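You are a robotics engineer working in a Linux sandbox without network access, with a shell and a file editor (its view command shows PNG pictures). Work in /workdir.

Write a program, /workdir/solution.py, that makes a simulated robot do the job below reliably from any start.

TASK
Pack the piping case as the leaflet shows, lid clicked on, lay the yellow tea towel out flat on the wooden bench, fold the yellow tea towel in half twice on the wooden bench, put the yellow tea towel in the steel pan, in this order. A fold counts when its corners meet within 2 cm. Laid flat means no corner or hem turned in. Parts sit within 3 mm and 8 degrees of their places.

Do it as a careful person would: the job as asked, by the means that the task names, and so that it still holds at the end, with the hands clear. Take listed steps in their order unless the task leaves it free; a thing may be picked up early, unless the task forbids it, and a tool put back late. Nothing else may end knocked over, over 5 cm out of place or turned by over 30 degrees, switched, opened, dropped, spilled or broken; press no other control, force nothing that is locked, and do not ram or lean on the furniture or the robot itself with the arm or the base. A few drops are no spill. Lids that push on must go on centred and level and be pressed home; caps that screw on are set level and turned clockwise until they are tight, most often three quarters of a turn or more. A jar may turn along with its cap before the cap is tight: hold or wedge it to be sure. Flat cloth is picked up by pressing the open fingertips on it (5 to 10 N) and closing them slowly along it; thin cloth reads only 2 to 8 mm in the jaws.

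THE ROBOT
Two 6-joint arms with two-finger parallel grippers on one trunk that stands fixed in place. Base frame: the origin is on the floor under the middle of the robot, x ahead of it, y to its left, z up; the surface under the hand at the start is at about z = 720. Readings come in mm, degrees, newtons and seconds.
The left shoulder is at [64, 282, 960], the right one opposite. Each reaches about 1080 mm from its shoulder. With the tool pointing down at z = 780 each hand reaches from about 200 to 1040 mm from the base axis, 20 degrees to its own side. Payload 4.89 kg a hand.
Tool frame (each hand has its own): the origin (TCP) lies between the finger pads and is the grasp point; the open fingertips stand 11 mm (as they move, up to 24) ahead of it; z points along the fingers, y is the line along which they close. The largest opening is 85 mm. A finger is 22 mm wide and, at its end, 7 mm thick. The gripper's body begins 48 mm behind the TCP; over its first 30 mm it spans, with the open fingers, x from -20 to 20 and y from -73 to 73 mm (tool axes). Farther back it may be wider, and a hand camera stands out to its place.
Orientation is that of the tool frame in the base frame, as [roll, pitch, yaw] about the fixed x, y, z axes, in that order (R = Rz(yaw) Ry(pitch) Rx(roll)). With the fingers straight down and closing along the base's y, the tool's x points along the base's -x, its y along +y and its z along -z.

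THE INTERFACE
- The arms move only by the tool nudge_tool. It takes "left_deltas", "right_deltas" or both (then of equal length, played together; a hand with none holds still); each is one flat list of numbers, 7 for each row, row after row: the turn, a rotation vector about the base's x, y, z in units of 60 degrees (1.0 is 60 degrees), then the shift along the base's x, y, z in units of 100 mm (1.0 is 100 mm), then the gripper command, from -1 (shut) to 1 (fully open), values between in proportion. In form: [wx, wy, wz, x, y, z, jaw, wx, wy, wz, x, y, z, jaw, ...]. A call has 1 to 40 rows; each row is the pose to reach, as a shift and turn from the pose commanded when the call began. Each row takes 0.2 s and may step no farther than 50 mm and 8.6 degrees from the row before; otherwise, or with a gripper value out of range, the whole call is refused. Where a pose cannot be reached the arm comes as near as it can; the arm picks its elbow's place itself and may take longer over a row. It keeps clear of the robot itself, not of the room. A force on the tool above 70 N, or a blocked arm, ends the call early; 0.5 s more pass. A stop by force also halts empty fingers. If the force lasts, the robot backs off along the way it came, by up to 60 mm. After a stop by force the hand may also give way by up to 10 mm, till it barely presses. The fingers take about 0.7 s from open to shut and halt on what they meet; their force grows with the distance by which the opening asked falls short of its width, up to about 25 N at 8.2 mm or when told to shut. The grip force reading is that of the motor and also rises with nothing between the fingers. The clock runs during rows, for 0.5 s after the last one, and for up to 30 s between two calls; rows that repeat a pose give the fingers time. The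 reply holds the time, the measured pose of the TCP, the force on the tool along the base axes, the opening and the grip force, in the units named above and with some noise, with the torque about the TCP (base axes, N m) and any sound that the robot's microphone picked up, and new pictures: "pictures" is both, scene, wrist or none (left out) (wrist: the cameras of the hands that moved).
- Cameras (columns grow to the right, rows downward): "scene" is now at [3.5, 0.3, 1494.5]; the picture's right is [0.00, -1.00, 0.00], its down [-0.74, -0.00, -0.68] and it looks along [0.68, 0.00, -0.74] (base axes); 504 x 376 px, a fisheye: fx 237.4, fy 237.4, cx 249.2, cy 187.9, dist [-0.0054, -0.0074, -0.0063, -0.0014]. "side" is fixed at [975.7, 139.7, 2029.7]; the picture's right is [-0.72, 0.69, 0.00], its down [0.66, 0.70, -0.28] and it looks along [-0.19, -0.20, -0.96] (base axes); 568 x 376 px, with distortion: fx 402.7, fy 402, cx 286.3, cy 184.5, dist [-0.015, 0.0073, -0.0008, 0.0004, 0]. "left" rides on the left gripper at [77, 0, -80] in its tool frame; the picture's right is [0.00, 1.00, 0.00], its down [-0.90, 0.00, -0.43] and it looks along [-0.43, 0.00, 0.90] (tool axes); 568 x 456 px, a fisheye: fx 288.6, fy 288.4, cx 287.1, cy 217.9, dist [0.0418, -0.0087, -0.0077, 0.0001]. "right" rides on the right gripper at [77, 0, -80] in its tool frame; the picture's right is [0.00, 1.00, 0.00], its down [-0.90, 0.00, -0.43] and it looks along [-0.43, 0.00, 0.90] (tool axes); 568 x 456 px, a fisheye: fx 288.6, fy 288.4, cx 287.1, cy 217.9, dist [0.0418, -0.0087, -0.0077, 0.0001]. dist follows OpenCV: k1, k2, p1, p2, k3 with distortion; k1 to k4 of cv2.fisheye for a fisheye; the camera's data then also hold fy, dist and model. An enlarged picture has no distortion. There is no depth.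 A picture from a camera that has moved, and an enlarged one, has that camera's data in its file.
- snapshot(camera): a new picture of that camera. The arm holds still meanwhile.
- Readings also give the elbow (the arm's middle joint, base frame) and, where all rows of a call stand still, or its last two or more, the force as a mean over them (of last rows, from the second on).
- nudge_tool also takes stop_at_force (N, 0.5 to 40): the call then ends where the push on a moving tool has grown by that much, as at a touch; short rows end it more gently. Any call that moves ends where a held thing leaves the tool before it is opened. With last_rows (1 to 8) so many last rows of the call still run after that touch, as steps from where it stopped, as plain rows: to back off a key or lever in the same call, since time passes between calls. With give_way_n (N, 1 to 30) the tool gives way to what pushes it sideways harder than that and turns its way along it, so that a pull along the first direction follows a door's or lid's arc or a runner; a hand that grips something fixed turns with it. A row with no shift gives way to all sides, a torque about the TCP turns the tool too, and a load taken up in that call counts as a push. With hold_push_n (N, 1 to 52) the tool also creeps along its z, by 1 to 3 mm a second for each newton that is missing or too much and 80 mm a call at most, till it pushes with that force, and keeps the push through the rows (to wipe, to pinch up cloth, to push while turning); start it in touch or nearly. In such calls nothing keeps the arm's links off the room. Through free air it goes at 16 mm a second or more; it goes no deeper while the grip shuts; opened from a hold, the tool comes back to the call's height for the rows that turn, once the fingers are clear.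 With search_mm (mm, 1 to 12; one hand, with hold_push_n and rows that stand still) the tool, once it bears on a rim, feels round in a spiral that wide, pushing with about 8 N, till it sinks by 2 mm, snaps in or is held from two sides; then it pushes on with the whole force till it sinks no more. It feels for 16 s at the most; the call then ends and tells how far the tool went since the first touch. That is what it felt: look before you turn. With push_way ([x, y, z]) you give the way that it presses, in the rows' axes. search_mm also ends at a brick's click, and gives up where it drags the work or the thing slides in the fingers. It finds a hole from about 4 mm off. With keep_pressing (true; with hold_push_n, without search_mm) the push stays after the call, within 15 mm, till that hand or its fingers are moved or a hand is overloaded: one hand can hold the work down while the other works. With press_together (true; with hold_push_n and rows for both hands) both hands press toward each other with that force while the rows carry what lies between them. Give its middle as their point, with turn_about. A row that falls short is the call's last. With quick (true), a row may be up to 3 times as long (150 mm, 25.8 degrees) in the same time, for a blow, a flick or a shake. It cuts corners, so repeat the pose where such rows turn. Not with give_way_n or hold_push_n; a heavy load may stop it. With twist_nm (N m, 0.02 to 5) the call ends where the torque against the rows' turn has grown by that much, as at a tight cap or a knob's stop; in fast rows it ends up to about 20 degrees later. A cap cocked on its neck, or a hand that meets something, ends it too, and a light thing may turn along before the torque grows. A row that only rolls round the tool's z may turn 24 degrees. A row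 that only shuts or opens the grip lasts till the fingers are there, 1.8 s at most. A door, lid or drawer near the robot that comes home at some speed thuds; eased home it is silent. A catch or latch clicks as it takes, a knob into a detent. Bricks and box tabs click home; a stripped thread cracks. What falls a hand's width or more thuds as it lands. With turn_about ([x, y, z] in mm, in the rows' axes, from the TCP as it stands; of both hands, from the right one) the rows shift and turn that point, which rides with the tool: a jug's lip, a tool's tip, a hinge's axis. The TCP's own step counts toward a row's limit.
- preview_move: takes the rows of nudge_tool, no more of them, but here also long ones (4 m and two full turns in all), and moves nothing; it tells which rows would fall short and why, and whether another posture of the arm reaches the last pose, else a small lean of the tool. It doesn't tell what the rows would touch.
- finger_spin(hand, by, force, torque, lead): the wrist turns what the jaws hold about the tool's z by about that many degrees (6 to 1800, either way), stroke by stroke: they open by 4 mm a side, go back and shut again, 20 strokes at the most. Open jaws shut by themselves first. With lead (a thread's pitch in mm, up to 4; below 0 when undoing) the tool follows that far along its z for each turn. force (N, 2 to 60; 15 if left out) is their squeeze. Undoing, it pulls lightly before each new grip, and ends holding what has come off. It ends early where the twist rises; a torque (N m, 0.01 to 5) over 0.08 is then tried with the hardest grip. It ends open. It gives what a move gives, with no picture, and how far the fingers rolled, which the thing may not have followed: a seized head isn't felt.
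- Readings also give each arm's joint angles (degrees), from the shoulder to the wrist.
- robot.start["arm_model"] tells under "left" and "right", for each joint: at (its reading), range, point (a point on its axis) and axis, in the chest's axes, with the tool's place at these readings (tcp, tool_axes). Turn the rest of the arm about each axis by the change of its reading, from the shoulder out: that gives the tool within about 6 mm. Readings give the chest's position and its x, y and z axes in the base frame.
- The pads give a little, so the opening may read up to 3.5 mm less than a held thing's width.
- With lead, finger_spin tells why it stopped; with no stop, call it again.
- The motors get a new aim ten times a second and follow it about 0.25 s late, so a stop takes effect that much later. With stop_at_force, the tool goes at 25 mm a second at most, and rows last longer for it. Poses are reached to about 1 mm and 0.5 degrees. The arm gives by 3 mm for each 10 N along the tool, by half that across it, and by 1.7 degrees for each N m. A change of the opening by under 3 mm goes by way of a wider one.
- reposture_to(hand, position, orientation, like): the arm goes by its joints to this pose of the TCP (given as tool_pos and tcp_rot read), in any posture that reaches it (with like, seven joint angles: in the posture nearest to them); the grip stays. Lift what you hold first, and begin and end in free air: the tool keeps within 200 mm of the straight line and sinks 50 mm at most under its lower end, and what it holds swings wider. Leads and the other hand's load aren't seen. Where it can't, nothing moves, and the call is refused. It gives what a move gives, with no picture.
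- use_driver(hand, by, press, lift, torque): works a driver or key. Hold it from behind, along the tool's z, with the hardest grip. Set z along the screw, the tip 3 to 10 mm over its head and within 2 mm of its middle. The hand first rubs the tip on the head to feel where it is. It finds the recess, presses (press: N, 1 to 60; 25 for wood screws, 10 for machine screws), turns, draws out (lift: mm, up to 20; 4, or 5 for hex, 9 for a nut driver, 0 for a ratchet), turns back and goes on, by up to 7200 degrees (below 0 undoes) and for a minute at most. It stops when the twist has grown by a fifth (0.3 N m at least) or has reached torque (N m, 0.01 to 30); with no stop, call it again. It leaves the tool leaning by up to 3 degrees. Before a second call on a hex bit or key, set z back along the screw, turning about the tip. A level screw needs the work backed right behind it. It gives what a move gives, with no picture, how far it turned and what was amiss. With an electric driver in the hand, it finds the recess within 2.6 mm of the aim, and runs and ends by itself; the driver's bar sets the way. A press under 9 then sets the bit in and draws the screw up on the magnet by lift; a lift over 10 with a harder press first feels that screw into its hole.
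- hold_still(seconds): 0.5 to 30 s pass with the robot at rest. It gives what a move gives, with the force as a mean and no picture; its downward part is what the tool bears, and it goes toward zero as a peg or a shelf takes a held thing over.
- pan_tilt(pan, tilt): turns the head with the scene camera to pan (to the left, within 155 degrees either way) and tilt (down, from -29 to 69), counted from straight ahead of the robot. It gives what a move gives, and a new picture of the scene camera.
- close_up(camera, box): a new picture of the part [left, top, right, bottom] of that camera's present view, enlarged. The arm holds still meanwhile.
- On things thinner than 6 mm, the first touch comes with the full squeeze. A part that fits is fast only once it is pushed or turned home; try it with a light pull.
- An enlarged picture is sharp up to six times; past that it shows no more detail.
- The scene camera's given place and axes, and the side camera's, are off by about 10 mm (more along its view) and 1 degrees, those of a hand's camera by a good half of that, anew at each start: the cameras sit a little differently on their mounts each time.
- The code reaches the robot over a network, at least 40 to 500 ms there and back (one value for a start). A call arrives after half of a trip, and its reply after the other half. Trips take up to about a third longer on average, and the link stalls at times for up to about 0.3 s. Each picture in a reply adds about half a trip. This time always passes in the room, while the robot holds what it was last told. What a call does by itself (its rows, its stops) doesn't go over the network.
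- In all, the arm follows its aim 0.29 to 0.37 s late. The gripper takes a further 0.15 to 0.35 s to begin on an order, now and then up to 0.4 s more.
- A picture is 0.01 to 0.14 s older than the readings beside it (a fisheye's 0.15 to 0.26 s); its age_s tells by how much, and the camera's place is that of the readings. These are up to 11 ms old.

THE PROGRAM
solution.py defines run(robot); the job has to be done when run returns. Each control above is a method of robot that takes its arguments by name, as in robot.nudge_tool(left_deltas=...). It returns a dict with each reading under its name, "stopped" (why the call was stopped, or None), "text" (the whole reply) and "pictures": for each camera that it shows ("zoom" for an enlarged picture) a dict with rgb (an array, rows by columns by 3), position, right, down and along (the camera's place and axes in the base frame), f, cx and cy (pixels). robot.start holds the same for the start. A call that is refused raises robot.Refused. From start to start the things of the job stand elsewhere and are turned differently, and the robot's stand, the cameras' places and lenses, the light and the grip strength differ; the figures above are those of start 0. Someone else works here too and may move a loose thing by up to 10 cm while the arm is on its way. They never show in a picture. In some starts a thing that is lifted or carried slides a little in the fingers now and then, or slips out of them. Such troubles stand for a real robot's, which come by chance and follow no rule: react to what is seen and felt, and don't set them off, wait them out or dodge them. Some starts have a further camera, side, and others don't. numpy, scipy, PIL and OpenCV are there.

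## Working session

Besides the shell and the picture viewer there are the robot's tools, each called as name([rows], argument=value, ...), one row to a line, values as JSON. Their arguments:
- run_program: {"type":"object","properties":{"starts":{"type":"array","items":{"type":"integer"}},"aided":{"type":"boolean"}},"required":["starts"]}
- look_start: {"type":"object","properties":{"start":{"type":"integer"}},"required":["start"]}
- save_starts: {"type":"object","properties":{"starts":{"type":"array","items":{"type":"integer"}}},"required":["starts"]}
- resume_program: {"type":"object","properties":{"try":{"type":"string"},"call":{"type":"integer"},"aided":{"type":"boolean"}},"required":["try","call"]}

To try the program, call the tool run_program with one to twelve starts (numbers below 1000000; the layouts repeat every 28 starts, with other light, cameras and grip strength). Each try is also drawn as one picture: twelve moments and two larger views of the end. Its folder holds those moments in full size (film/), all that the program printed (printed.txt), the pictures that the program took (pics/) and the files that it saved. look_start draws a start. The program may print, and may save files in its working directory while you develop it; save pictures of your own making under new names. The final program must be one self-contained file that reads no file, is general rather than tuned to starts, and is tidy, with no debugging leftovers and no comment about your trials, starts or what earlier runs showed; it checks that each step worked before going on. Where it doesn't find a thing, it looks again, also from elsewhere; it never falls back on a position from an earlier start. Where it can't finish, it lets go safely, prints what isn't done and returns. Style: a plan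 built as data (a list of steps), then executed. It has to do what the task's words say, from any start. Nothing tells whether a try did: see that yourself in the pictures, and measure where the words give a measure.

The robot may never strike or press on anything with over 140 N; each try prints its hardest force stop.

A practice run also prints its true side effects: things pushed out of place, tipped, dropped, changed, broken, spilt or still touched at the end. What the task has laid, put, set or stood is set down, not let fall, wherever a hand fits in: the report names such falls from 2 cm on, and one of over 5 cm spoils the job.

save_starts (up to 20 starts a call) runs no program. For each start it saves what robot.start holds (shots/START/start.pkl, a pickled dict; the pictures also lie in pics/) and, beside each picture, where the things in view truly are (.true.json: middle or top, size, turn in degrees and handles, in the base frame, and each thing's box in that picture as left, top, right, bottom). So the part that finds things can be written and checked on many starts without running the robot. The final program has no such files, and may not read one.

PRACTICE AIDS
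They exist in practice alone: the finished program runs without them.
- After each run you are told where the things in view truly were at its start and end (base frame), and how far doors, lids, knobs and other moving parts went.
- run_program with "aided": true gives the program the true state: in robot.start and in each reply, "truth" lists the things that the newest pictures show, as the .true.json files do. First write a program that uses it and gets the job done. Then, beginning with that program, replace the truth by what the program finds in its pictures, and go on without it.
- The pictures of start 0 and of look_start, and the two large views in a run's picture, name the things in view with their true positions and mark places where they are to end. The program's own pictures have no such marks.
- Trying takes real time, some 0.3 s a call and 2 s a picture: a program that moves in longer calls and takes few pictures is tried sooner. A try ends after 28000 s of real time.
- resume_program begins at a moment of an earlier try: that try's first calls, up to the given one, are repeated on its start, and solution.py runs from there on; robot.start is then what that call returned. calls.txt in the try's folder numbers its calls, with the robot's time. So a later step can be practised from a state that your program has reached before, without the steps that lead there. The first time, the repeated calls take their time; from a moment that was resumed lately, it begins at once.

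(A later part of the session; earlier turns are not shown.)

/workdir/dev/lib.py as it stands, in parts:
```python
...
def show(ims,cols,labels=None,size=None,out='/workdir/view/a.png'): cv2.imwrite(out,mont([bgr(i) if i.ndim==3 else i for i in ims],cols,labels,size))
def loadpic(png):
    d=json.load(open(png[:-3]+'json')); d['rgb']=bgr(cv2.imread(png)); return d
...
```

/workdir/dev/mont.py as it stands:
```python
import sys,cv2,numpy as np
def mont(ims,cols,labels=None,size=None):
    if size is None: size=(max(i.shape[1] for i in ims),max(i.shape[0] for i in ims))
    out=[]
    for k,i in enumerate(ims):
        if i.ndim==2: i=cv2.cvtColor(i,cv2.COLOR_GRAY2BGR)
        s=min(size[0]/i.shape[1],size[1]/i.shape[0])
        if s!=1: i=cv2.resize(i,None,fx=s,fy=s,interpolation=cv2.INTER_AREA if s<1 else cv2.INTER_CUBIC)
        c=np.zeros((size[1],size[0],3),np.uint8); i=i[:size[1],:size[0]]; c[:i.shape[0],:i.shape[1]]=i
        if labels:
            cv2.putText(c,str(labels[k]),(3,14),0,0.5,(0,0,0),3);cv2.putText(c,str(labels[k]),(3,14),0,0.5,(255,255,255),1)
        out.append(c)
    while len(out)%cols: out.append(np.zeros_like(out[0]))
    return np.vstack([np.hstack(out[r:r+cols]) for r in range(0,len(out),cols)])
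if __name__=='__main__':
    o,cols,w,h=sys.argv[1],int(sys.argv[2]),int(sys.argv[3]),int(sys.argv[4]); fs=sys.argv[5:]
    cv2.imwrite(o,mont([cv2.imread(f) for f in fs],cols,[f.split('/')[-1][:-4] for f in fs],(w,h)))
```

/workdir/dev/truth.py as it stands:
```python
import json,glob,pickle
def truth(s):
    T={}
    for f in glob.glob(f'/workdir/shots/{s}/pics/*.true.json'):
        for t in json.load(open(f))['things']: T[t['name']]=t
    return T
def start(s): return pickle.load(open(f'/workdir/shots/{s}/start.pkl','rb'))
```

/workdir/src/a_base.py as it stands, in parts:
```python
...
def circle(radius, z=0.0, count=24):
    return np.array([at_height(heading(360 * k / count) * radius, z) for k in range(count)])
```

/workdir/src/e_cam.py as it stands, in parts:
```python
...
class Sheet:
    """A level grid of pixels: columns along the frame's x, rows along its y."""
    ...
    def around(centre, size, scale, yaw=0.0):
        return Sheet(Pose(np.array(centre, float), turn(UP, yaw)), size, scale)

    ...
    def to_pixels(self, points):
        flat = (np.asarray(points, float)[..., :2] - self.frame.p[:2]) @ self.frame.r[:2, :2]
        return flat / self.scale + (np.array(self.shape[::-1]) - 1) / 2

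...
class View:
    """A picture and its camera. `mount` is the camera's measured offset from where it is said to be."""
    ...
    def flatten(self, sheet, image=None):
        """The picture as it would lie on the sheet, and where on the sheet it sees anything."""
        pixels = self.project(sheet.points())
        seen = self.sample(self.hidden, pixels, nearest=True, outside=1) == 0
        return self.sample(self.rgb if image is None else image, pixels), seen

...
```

View /workdir/view/a.png

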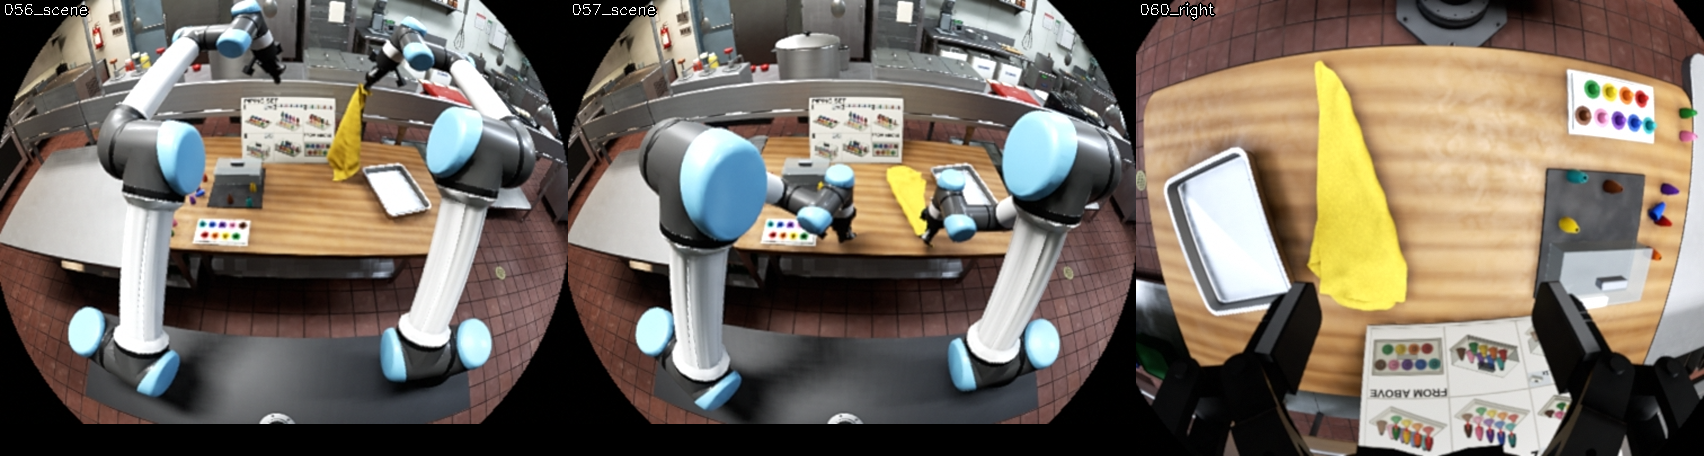

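```bash
cd /workdir && grep RES runs/009_start13/log.txt | cut -c5-130; cat > /tmp/v.py <<'E'
exec(open('dev/lib.py').read())
p=loadpic('runs/013_start13/pics/047_right.png') if 0 else None
fs=sorted(glob.glob('runs/008_start13/pics/0[34]*.png')); print(fs)
d=loadpic('runs/008_start13/pics/046_right.png'); v=View('right',d,np.zeros(6))
sh=Sheet.around((730,-130,721),(560,460),0.7); im,_=v.flatten(sh)
for q in([558.3,-10.3],[587.8,-273.6]): cv2.circle(im,tuple(sh.to_pixels(np.array(q)).astype(int)),4,(255,0,0),-1)
d=loadpic('runs/008_start13/pics/032_left.png'); v=View('left',d,np.zeros(6)); im2,_=v.flatten(sh)
show([im2,im],2)
E
python /tmp/v.py
```

```text
('a', 46, 30, 9, 7, 0) l 5.3 2.1 9.9 [ 2. 16.  8.] after [-15.  20.   0.]
('a', 46, 30, 9, 7, 0) r 0.3 0.1 0.1 [ 14. -30.  13.] after [ 0. -1.  0.]
('a', 56, 36, 9, 7, 0) l 7.8 2.4 20.7 [18. 11. 17.] after [-7.  3.  0.]
('a', 56, 36, 9, 7, 0) r 2.5 2.5 24.4 [  9. -10.  19.] after [2. 0. 0.]
('a', 56, 36, 16, 7, 0) l 2.5 2.5 12.7 [15.  8. 19.] after [3. 9. 0.]
('a', 56, 36, 16, 7, 0) r 2.7 2.7 8.7 [15. -3. 20.] after [ 4. 11.  0.]
('a', 46, 30, 16, 7, 0) l 2.1 2.0 5.5 [ 1.  8. 19.] after [12.  9.  0.]
('a', 46, 30, 16, 7, 0) r 2.5 2.5 24.2 [21.  2.  4.] after [-5. 14.  6.]
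('d', 46, 34, 0, 7, 0) l 2.8 2.8 5.4 [ 23. -12. -18.] after [-2.  3. 15.]
('d', 46, 34, 0, 7, 0) r 2.8 2.8 21.9 [38. -1. -6.] after [-6.  4.  7.]
('d', 56, 40, 0, 7, 0) l 2.7 2.7 10.7 [ 23. -12. -23.] after [-13.  -4. -26.]
('d', 56, 40, 0, 7, 0) r 2.9 2.9 19.8 [40.  1.  1.] after [-14.  20.  -6.]
('b', 46, 28, 16, 7, 0) l 2.4 1.9 25.2 [ 17. -12.  25.] after [ 14. -18. -10.]
('b', 46, 28, 16, 7, 0) r 2.8 2.8 20.9 [10.  5. 15.] after [-14.   5.  10.]
('a', 40, 26, 13, 7, 0) l 7.6 1.9 25.0 [33. 11. 35.] after [ 13.  39. -21.]
('a', 40, 26, 13, 7, 0) r 2.8 2.8 24.5 [11. -1. 20.] after [-10.  -2.  24.]
('a', 46, 30, 13, 10, 0) l 2.1 2.1 24.0 [20. 44. 42.] after [30. -9. 67.]
('a', 46, 30, 13, 10, 0) r 0.0 0.0 20.2 [ 17. -43.  64.] after [  8. -14.  -3.]
('a', 46, 30, 13, 5, 0) l 1.8 1.8 21.5 [34. 26. 68.] after [2. 8. 0.]
('a', 46, 30, 13, 5, 0) r 0.1 0.1 8.2 [ 44. -34. 132.] after [-2. -3. -7.]
('a', 50, 32, 13, 7, 30) l 6.5 2.1 6.7 [78. 31. 39.] after [-10.  -3.   4.]
('a', 50, 32, 13, 7, 30) r 0.0 0.0 20.5 [ 95. -56. 103.] after [  7. -26.  -1.]
('d', 50, 36, 0, 7, 30) l 2.5 1.9 13.8 [75.  2. 42.] after [-14.   0. -13.]
('d', 50, 36, 0, 7, 30) r 2.9 2.9 3.6 [ 80. -18.   8.] after [  9. -18.   5.]
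['runs/008_start13/pics/032_left.png', 'runs/008_start13/pics/046_right.png']
```

View /workdir/view/a.png

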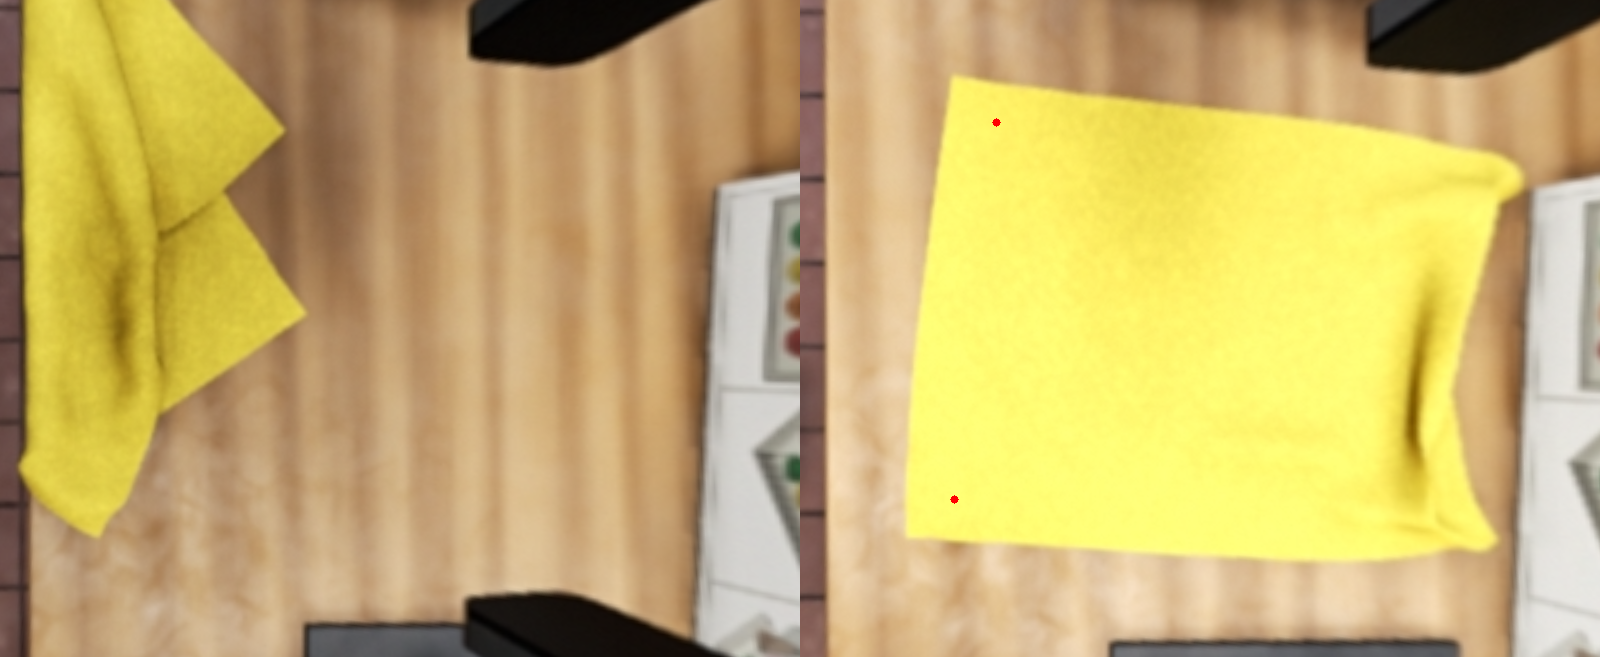

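```bash
cd /workdir && ls && ls runs exp src dev && wc -l src/*.py
```

```text
dev
exp
pics
runs
shots
solution.py
src
start0
view
dev:
build.py
colstat.py
lay.py
lib.py
mont.py
mounts.pkl
room.py
t_geo.py
t_kin.py
t_sur.py
t_tip.py
t_tips.py
truth.py

exp:
c1.py
c2.py
d1.py
e0lib.py
e1.py
e2.py
e3.py
e4.py
e5.py
e6.py
f0.py
f1.py
rec.py

runs:
003_start0
004_start0
005_start0
005_start10
005_start14
006_start0
007_start0
008_start11
008_start13
008_start17
008_start19
008_start25
008_start6
009_start13
010_start0
010_start1
010_start11
010_start18
010_start2
010_start21
010_start22
010_start26
010_start4
010_start7
010_start8
010_start9
011_start0
011_start22
011_start8
012_start33
012_start36
012_start38
012_start41
012_start46
012_start49
013_start13

src:
a_base.py
b_kin.py
c_body.py
d_rig.py
e_cam.py
f_fit.py
g_survey.py
h_case.py
  122 src/a_base.py
   71 src/b_kin.py
  108 src/c_body.py
  231 src/d_rig.py
  154 src/e_cam.py
  145 src/f_fit.py
  441 src/g_survey.py
  489 src/h_case.py
 1761 total
```

```bash
cd /workdir && cat exp/e0lib.py exp/f0.py exp/f1.py
```

```text
_LOG=[]
def log(*a):
    if not _LOG: _LOG.append(open('log.txt','a'))
    print(*a,file=_LOG[0],flush=True)

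class R0:
    def __init__(s, robot):
        s.robot=robot; s.last=robot.start; s.jaw={h:(85. if robot.start[h+'_gripper_width']>8 else 0.) for h in HANDS}
        for h in HANDS:
            if s.jaw[h]: s.jaw[h]=robot.start[h+'_gripper_width']
        s.arm={h:Arm(h,robot.start) for h in HANDS}; s.t0=time.time(); s.truth={}; s.take(robot.start)
    def take(s,r):
        if 'left_tool_pos' in r: s.last=r
        tr=r.get('truth')
        if tr:
            for t in (tr['things'] if isinstance(tr,dict) else tr): s.truth[t['name']]=t
        return r
    def pose(s,h):
        return Pose(np.array(s.last[h+'_tool_pos']),Rotation.from_euler('xyz',s.last[h+'_tcp_rot'],degrees=True).as_matrix())
    def move(s,paths,speed=45,spin=8,settle=0,pictures='none',**kw):
        # paths: hand -> list of (Pose, jaw or None[, minrows])
        cur={h:s.pose(h) for h in paths}; st=dict(cur); rows={h:[] for h in paths}
        for k in range(len(next(iter(paths.values())))):
            n=1
            for h in paths:
                w=paths[h][k]; P=w[0] or cur[h]
                n=max(n,math.ceil(dist(P.p,cur[h].p)/speed),math.ceil(np.linalg.norm(turn_between(cur[h].r,P.r))/spin),w[2] if len(w)>2 else 1)
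            for h in paths:
                w=paths[h][k]; P=w[0] or cur[h]; j0=s.jaw[h]; j1=j0 if w[1] is None else w[1]
                for i in range(1,n+1): rows[h].append((cur[h].toward(P,i/n),j0+(j1-j0)*i/n))
                cur[h]=P; s.jaw[h]=j1
        for h in paths: rows[h]+=[rows[h][-1]]*settle
        N=len(next(iter(rows.values())))
        for a in range(0,N,40):
            args={}
            for h in paths:
                o=[]
                for P,j in rows[h][a:a+40]: o+=list(turn_between(st[h].r,P.r)/60)+list((P.p-st[h].p)/100)+[min(1,j/42.5-1)]
                args[h+'_deltas']=[float(x) for x in o]; st[h]=rows[h][min(a+40,N)-1][0]
            t=time.time(); ts=s.last['time']
            r=s.take(s.robot.nudge_tool(pictures=pictures if a+40>=N else 'none',**args,**kw))
            log(f"[{r['time']:.1f} +{r['time']-ts:.1f} real {time.time()-t:.1f}]",*[f"{h[0]} {r[h+'_tool_pos']} F{r.get(h+'_mean force',r[h+'_ft_force'])} w{r[h+'_gripper_width']} g{r[h+'_finger_force']}" for h in paths],(r['stopped'] or '')[:70],
                  [k+':'+str(v) for k,v in r.items() if not k.startswith(('left_','right_','left joints','right joints','chest','head','stopped')) and k not in('text','pictures','time','stopped','truth')])
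            if r['stopped']: break
        return r
    def zoom(s,cam,box):
        r=s.take(s.robot.close_up(camera=cam,box=box)); s.tw(); return r
    def tw(s):
        t=s.truth.get('yellow tea towel')
        if t: log('   towel',t['own_corners'],t['lies_open'],t['top_z'])
    def corners(s): return np.array(s.truth['yellow tea towel']['own_corners'])
    def mid(s): return np.array(s.truth['yellow tea towel']['centre'])
    def pinch(s,H,p,yaw,w=36,f=6):
        D=pointing_down(yaw)
        s.move({H:[(Pose(at_height(p,860),D),w),(Pose(at_height(p,720+finger_reach(w)+12),D),w)]},pictures='none')
        s.move({H:[(Pose(at_height(p,720+finger_reach(w)-6),D),w)]},speed=3,stop_at_force=4)
        s.move({H:[(None,w,2),(None,0,6),(None,0,2)]},hold_push_n=f,pictures='none')
        s.move({H:[(s.pose(H).shifted([0,0,40]),0)]},speed=15,pictures='wrist')
    def top(s,H,c,z=1030):
        s.move({H:[(Pose(at_height([c[0]-50,c[1]],z),pointing_down(0,-10)),85)]},pictures='wrist',settle=1); s.tw()

    def tool(s,H,p,yaw,leans=(0,10,20,30,40,50,60,70,80)):
        out=np.array(p)-s.arm[H].base; sg=1 if out@heading(yaw)>0 else -1
        for l in leans:
            P=Pose(np.array(p,float),pointing_down(yaw,l*sg))
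            if s.arm[H].fits([P]).all(): return P
        raise Failed(f'no reach {H} {p} {yaw}')
    def tipat(s,H,p,yaw,w=0):
        out=np.array(p)-s.arm[H].base; sg=1 if out@heading(yaw)>0 else -1
        for l in range(0,81,10):
            P=Pose(np.array(p,float),pointing_down(yaw,l*sg)).advanced(-finger_reach(w))
            if s.arm[H].fits([P,P.shifted([0,0,30])]).all(): return P
        raise Failed(f'no reach {H} {p} {yaw}')
    def pinch2(s,H,p,yaw,w=50,f=7,n=8,z=720):
        P=s.tipat(H,at_height(p,z+14),yaw,w); P=P.shifted([0,0,11*abs(P.r[2,0])])
        s.move({H:[(s.tool(H,P.p+[0,0,70],yaw),w),(P,w)]})
        s.move({H:[(P.shifted([0,0,-20]),w)]},speed=4,stop_at_force=4)
        s.move({H:[(None,w,1),(None,0,n),(None,0,2)]},hold_push_n=f,push_way=[0,0,-1])
        r=s.move({H:[(s.pose(H).shifted([0,0,30]),0)]},speed=15,settle=2)
        return r[H+'_gripper_width']
    def clear_tips(s):
        B=s.truth['black pastry board']['centre'] if 'black pastry board' in s.truth else None
        L=np.array(s.truth['case lid']['centre']); Bn=np.array(s.truth['wooden bench']['top'])
        tips={n:np.array(t['centre']) for n,t in s.truth.items() if 'piping tip' in n}
        spots=[Bn+[dx,560,0] for dx in (-290,-240,-190,-140,-90,-40,10,60)]
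        spots=[q for q in spots if all(dist(q[:2],t[:2])>40 for t in tips.values())]
        for n,t in tips.items():
            if t[1]-Bn[1]<240 and spots:
                q=spots.pop(0); yaw=0
                P=s.tool('left',at_height(t,t[2]+6 if t[2]>735 else 746),yaw); Q=Pose(at_height(q,P.p[2]-(8 if t[2]>745 else 0)+1),P.r)
                s.move({'left':[(s.tool('left',P.p+[0,0,130],0),55),(P.shifted([0,0,50]),55),(P,55,4),(None,55,2),(None,0,1),(None,0,4),(P.shifted([0,0,50]),0),(s.tool('left',P.p+[0,0,130],0),0),(Q.shifted([0,0,130]),0),(Q,0,6),(None,0,2),(None,45,4),(Q.shifted([0,0,130]),45)]})
class G(R0):
    def setup(g):
        B=np.array(g.truth['wooden bench']['top']) if 'wooden bench' in g.truth else np.array([821,-140,720]); g.x0=B[0]-347; g.yc=B[1]+20
    def park(g,*Hs): g.move({H:[(Pose(np.array([g.x0+60,g.yc+(380 if H=='left' else -380),1000.]),pointing_down(0)),None)] for H in Hs})
    def look(g,x=230,z=1090.):
        g.park('left'); g.move({'right':[(Pose(np.array([g.x0+x,g.yc,z]),pointing_down(0,-12)),85)]},pictures='wrist',settle=1); g.tw(); g.park('right')
    def pinchn(g,T,w=50,f=7,n=8,z=720):
        P={H:g.tipat(H,at_height(p,z+18),yaw,w) for H,(p,yaw) in T.items()}
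        g.move({H:[(P[H].shifted([0,0,90]),w),(P[H],w)] for H in T})
        g.move({H:[(P[H].shifted([0,0,-22]),w)] for H in T},speed=4,stop_at_force=4)
        r=g.move({H:[(None,w,2),(None,0,n),(None,0,2)] for H in T},hold_push_n=f,push_way=[0,0,-1])
        return {H:g.pose(H) for H in T}
    def release(g,Hs,w=40,by=(0,0,80)):
        g.move({H:[(None,w,3),(None,w,1),(g.pose(H).shifted(by),w)] for H in Hs},speed=20)
    def gaps(g,tag):
        C=g.corners(); log('GAPS',tag,{f'{i}{j}':round(dist(C[i],C[j])) for i in range(4) for j in range(i)})
def run(robot):
    g=G(robot); g.setup(); x0,yc=g.x0,g.yc
    g.park('left','right'); C=g.corners(); g.tw()
    a,b=sorted(np.argsort(C[:,0])[:2],key=lambda i:-C[i,1]); e=unit((C[a]-C[b])*[1,1,0]); f=np.cross(e,UP)
    P=g.pinchn({'left':(C[a]+unit(f-e)*40,bearing(f-e)),'right':(C[b]+unit(f+e)*40,bearing(f+e))})
    h=dist(P['left'].p,P['right'].p)/2-5
    def both(path,h,**kw): return g.move({H:[(Pose(np.array([x0+x,yc+s*h,z]),pointing_down(-45*s,l)).advanced(-24),0) for x,z,l in path] for H,s in(('left',1),('right',-1))},**kw)
    both([(80,780,0),(200,1000,0),(400,1150,25)],h,speed=40)
    g.move({H:[(g.pose(H).shifted([0,25*s,0]),0)] for H,s in(('left',1),('right',-1))},speed=3,stop_at_force=1.5,pictures='scene'); g.tw()
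    h=(g.pose('left').advanced(24).p[1]-g.pose('right').advanced(24).p[1])/2-1; log('half',h)
    both([(490,1130,35),(440,1075,30),(330,970,20),(130,795,0),(60,745,0),(45,727,0)],h,speed=35,pictures='scene'); g.tw()
    g.release(HANDS,44); g.look(); g.gaps('flat')
    # fold 1 by middle lift
    C=g.corners(); o=np.argsort(C[:,0]); n=sorted(o[:2],key=lambda i:-C[i,1]); r=sorted(o[2:],key=lambda i:-C[i,1])
    M={'left':(C[n[0]]+C[r[0]])/2,'right':(C[n[1]]+C[r[1]])/2}; e=unit((M['left']-M['right'])*[1,1,0]); f=np.cross(e,UP)
    P=g.pinchn({'left':(M['left']-e*22,bearing(-e)),'right':(M['right']+e*22,bearing(e))},w=50)
    def path(pts,**kw): return g.move({H:[(Pose(P[H].p+f*x+UP*z-e*s*1,turn(e,-l)@P[H].r),0) for x,z,l in pts] for H,s in(('left',1),('right',-1))},**kw)
    path([(0,100,0),(-40,225,0),(-150,225,0)],speed=30,settle=3,pictures='scene'); g.tw()
    path([(-140,200,0),(-100,150,0),(0,45,0),(50,12,0),(70,6,0)],speed=25,pictures='scene'); g.tw()
    g.release(HANDS,40,f*20+UP*80); g.look(170,1030.); g.gaps('fold1')
    # fold 2 by middle lift, one hand
    C=g.corners(); L=C[np.argsort(-C[:,1])]; ml,mr=L[:2].mean(0),L[2:].mean(0); e=unit((ml-mr)*[1,1,0]); f=np.cross(e,UP); m=(ml+mr)/2+f*98
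    P=g.pinchn({'right':(m,bearing(f))},w=60,f=9,z=724)['right']
    def path(pts,**kw): return g.move({'right':[(P.shifted(e*x+UP*z),0) for x,z in pts]},**kw)
    path([(0,80),(-20,180),(-60,185)],speed=25,settle=3,pictures='both'); g.tw()
    path([(-50,150),(-10,100),(60,35),(100,12),(115,8)],speed=25,pictures='scene'); g.tw()
    g.release(['right'],40,e*15+UP*80); g.look(170,1000.); g.gaps('fold2')
```

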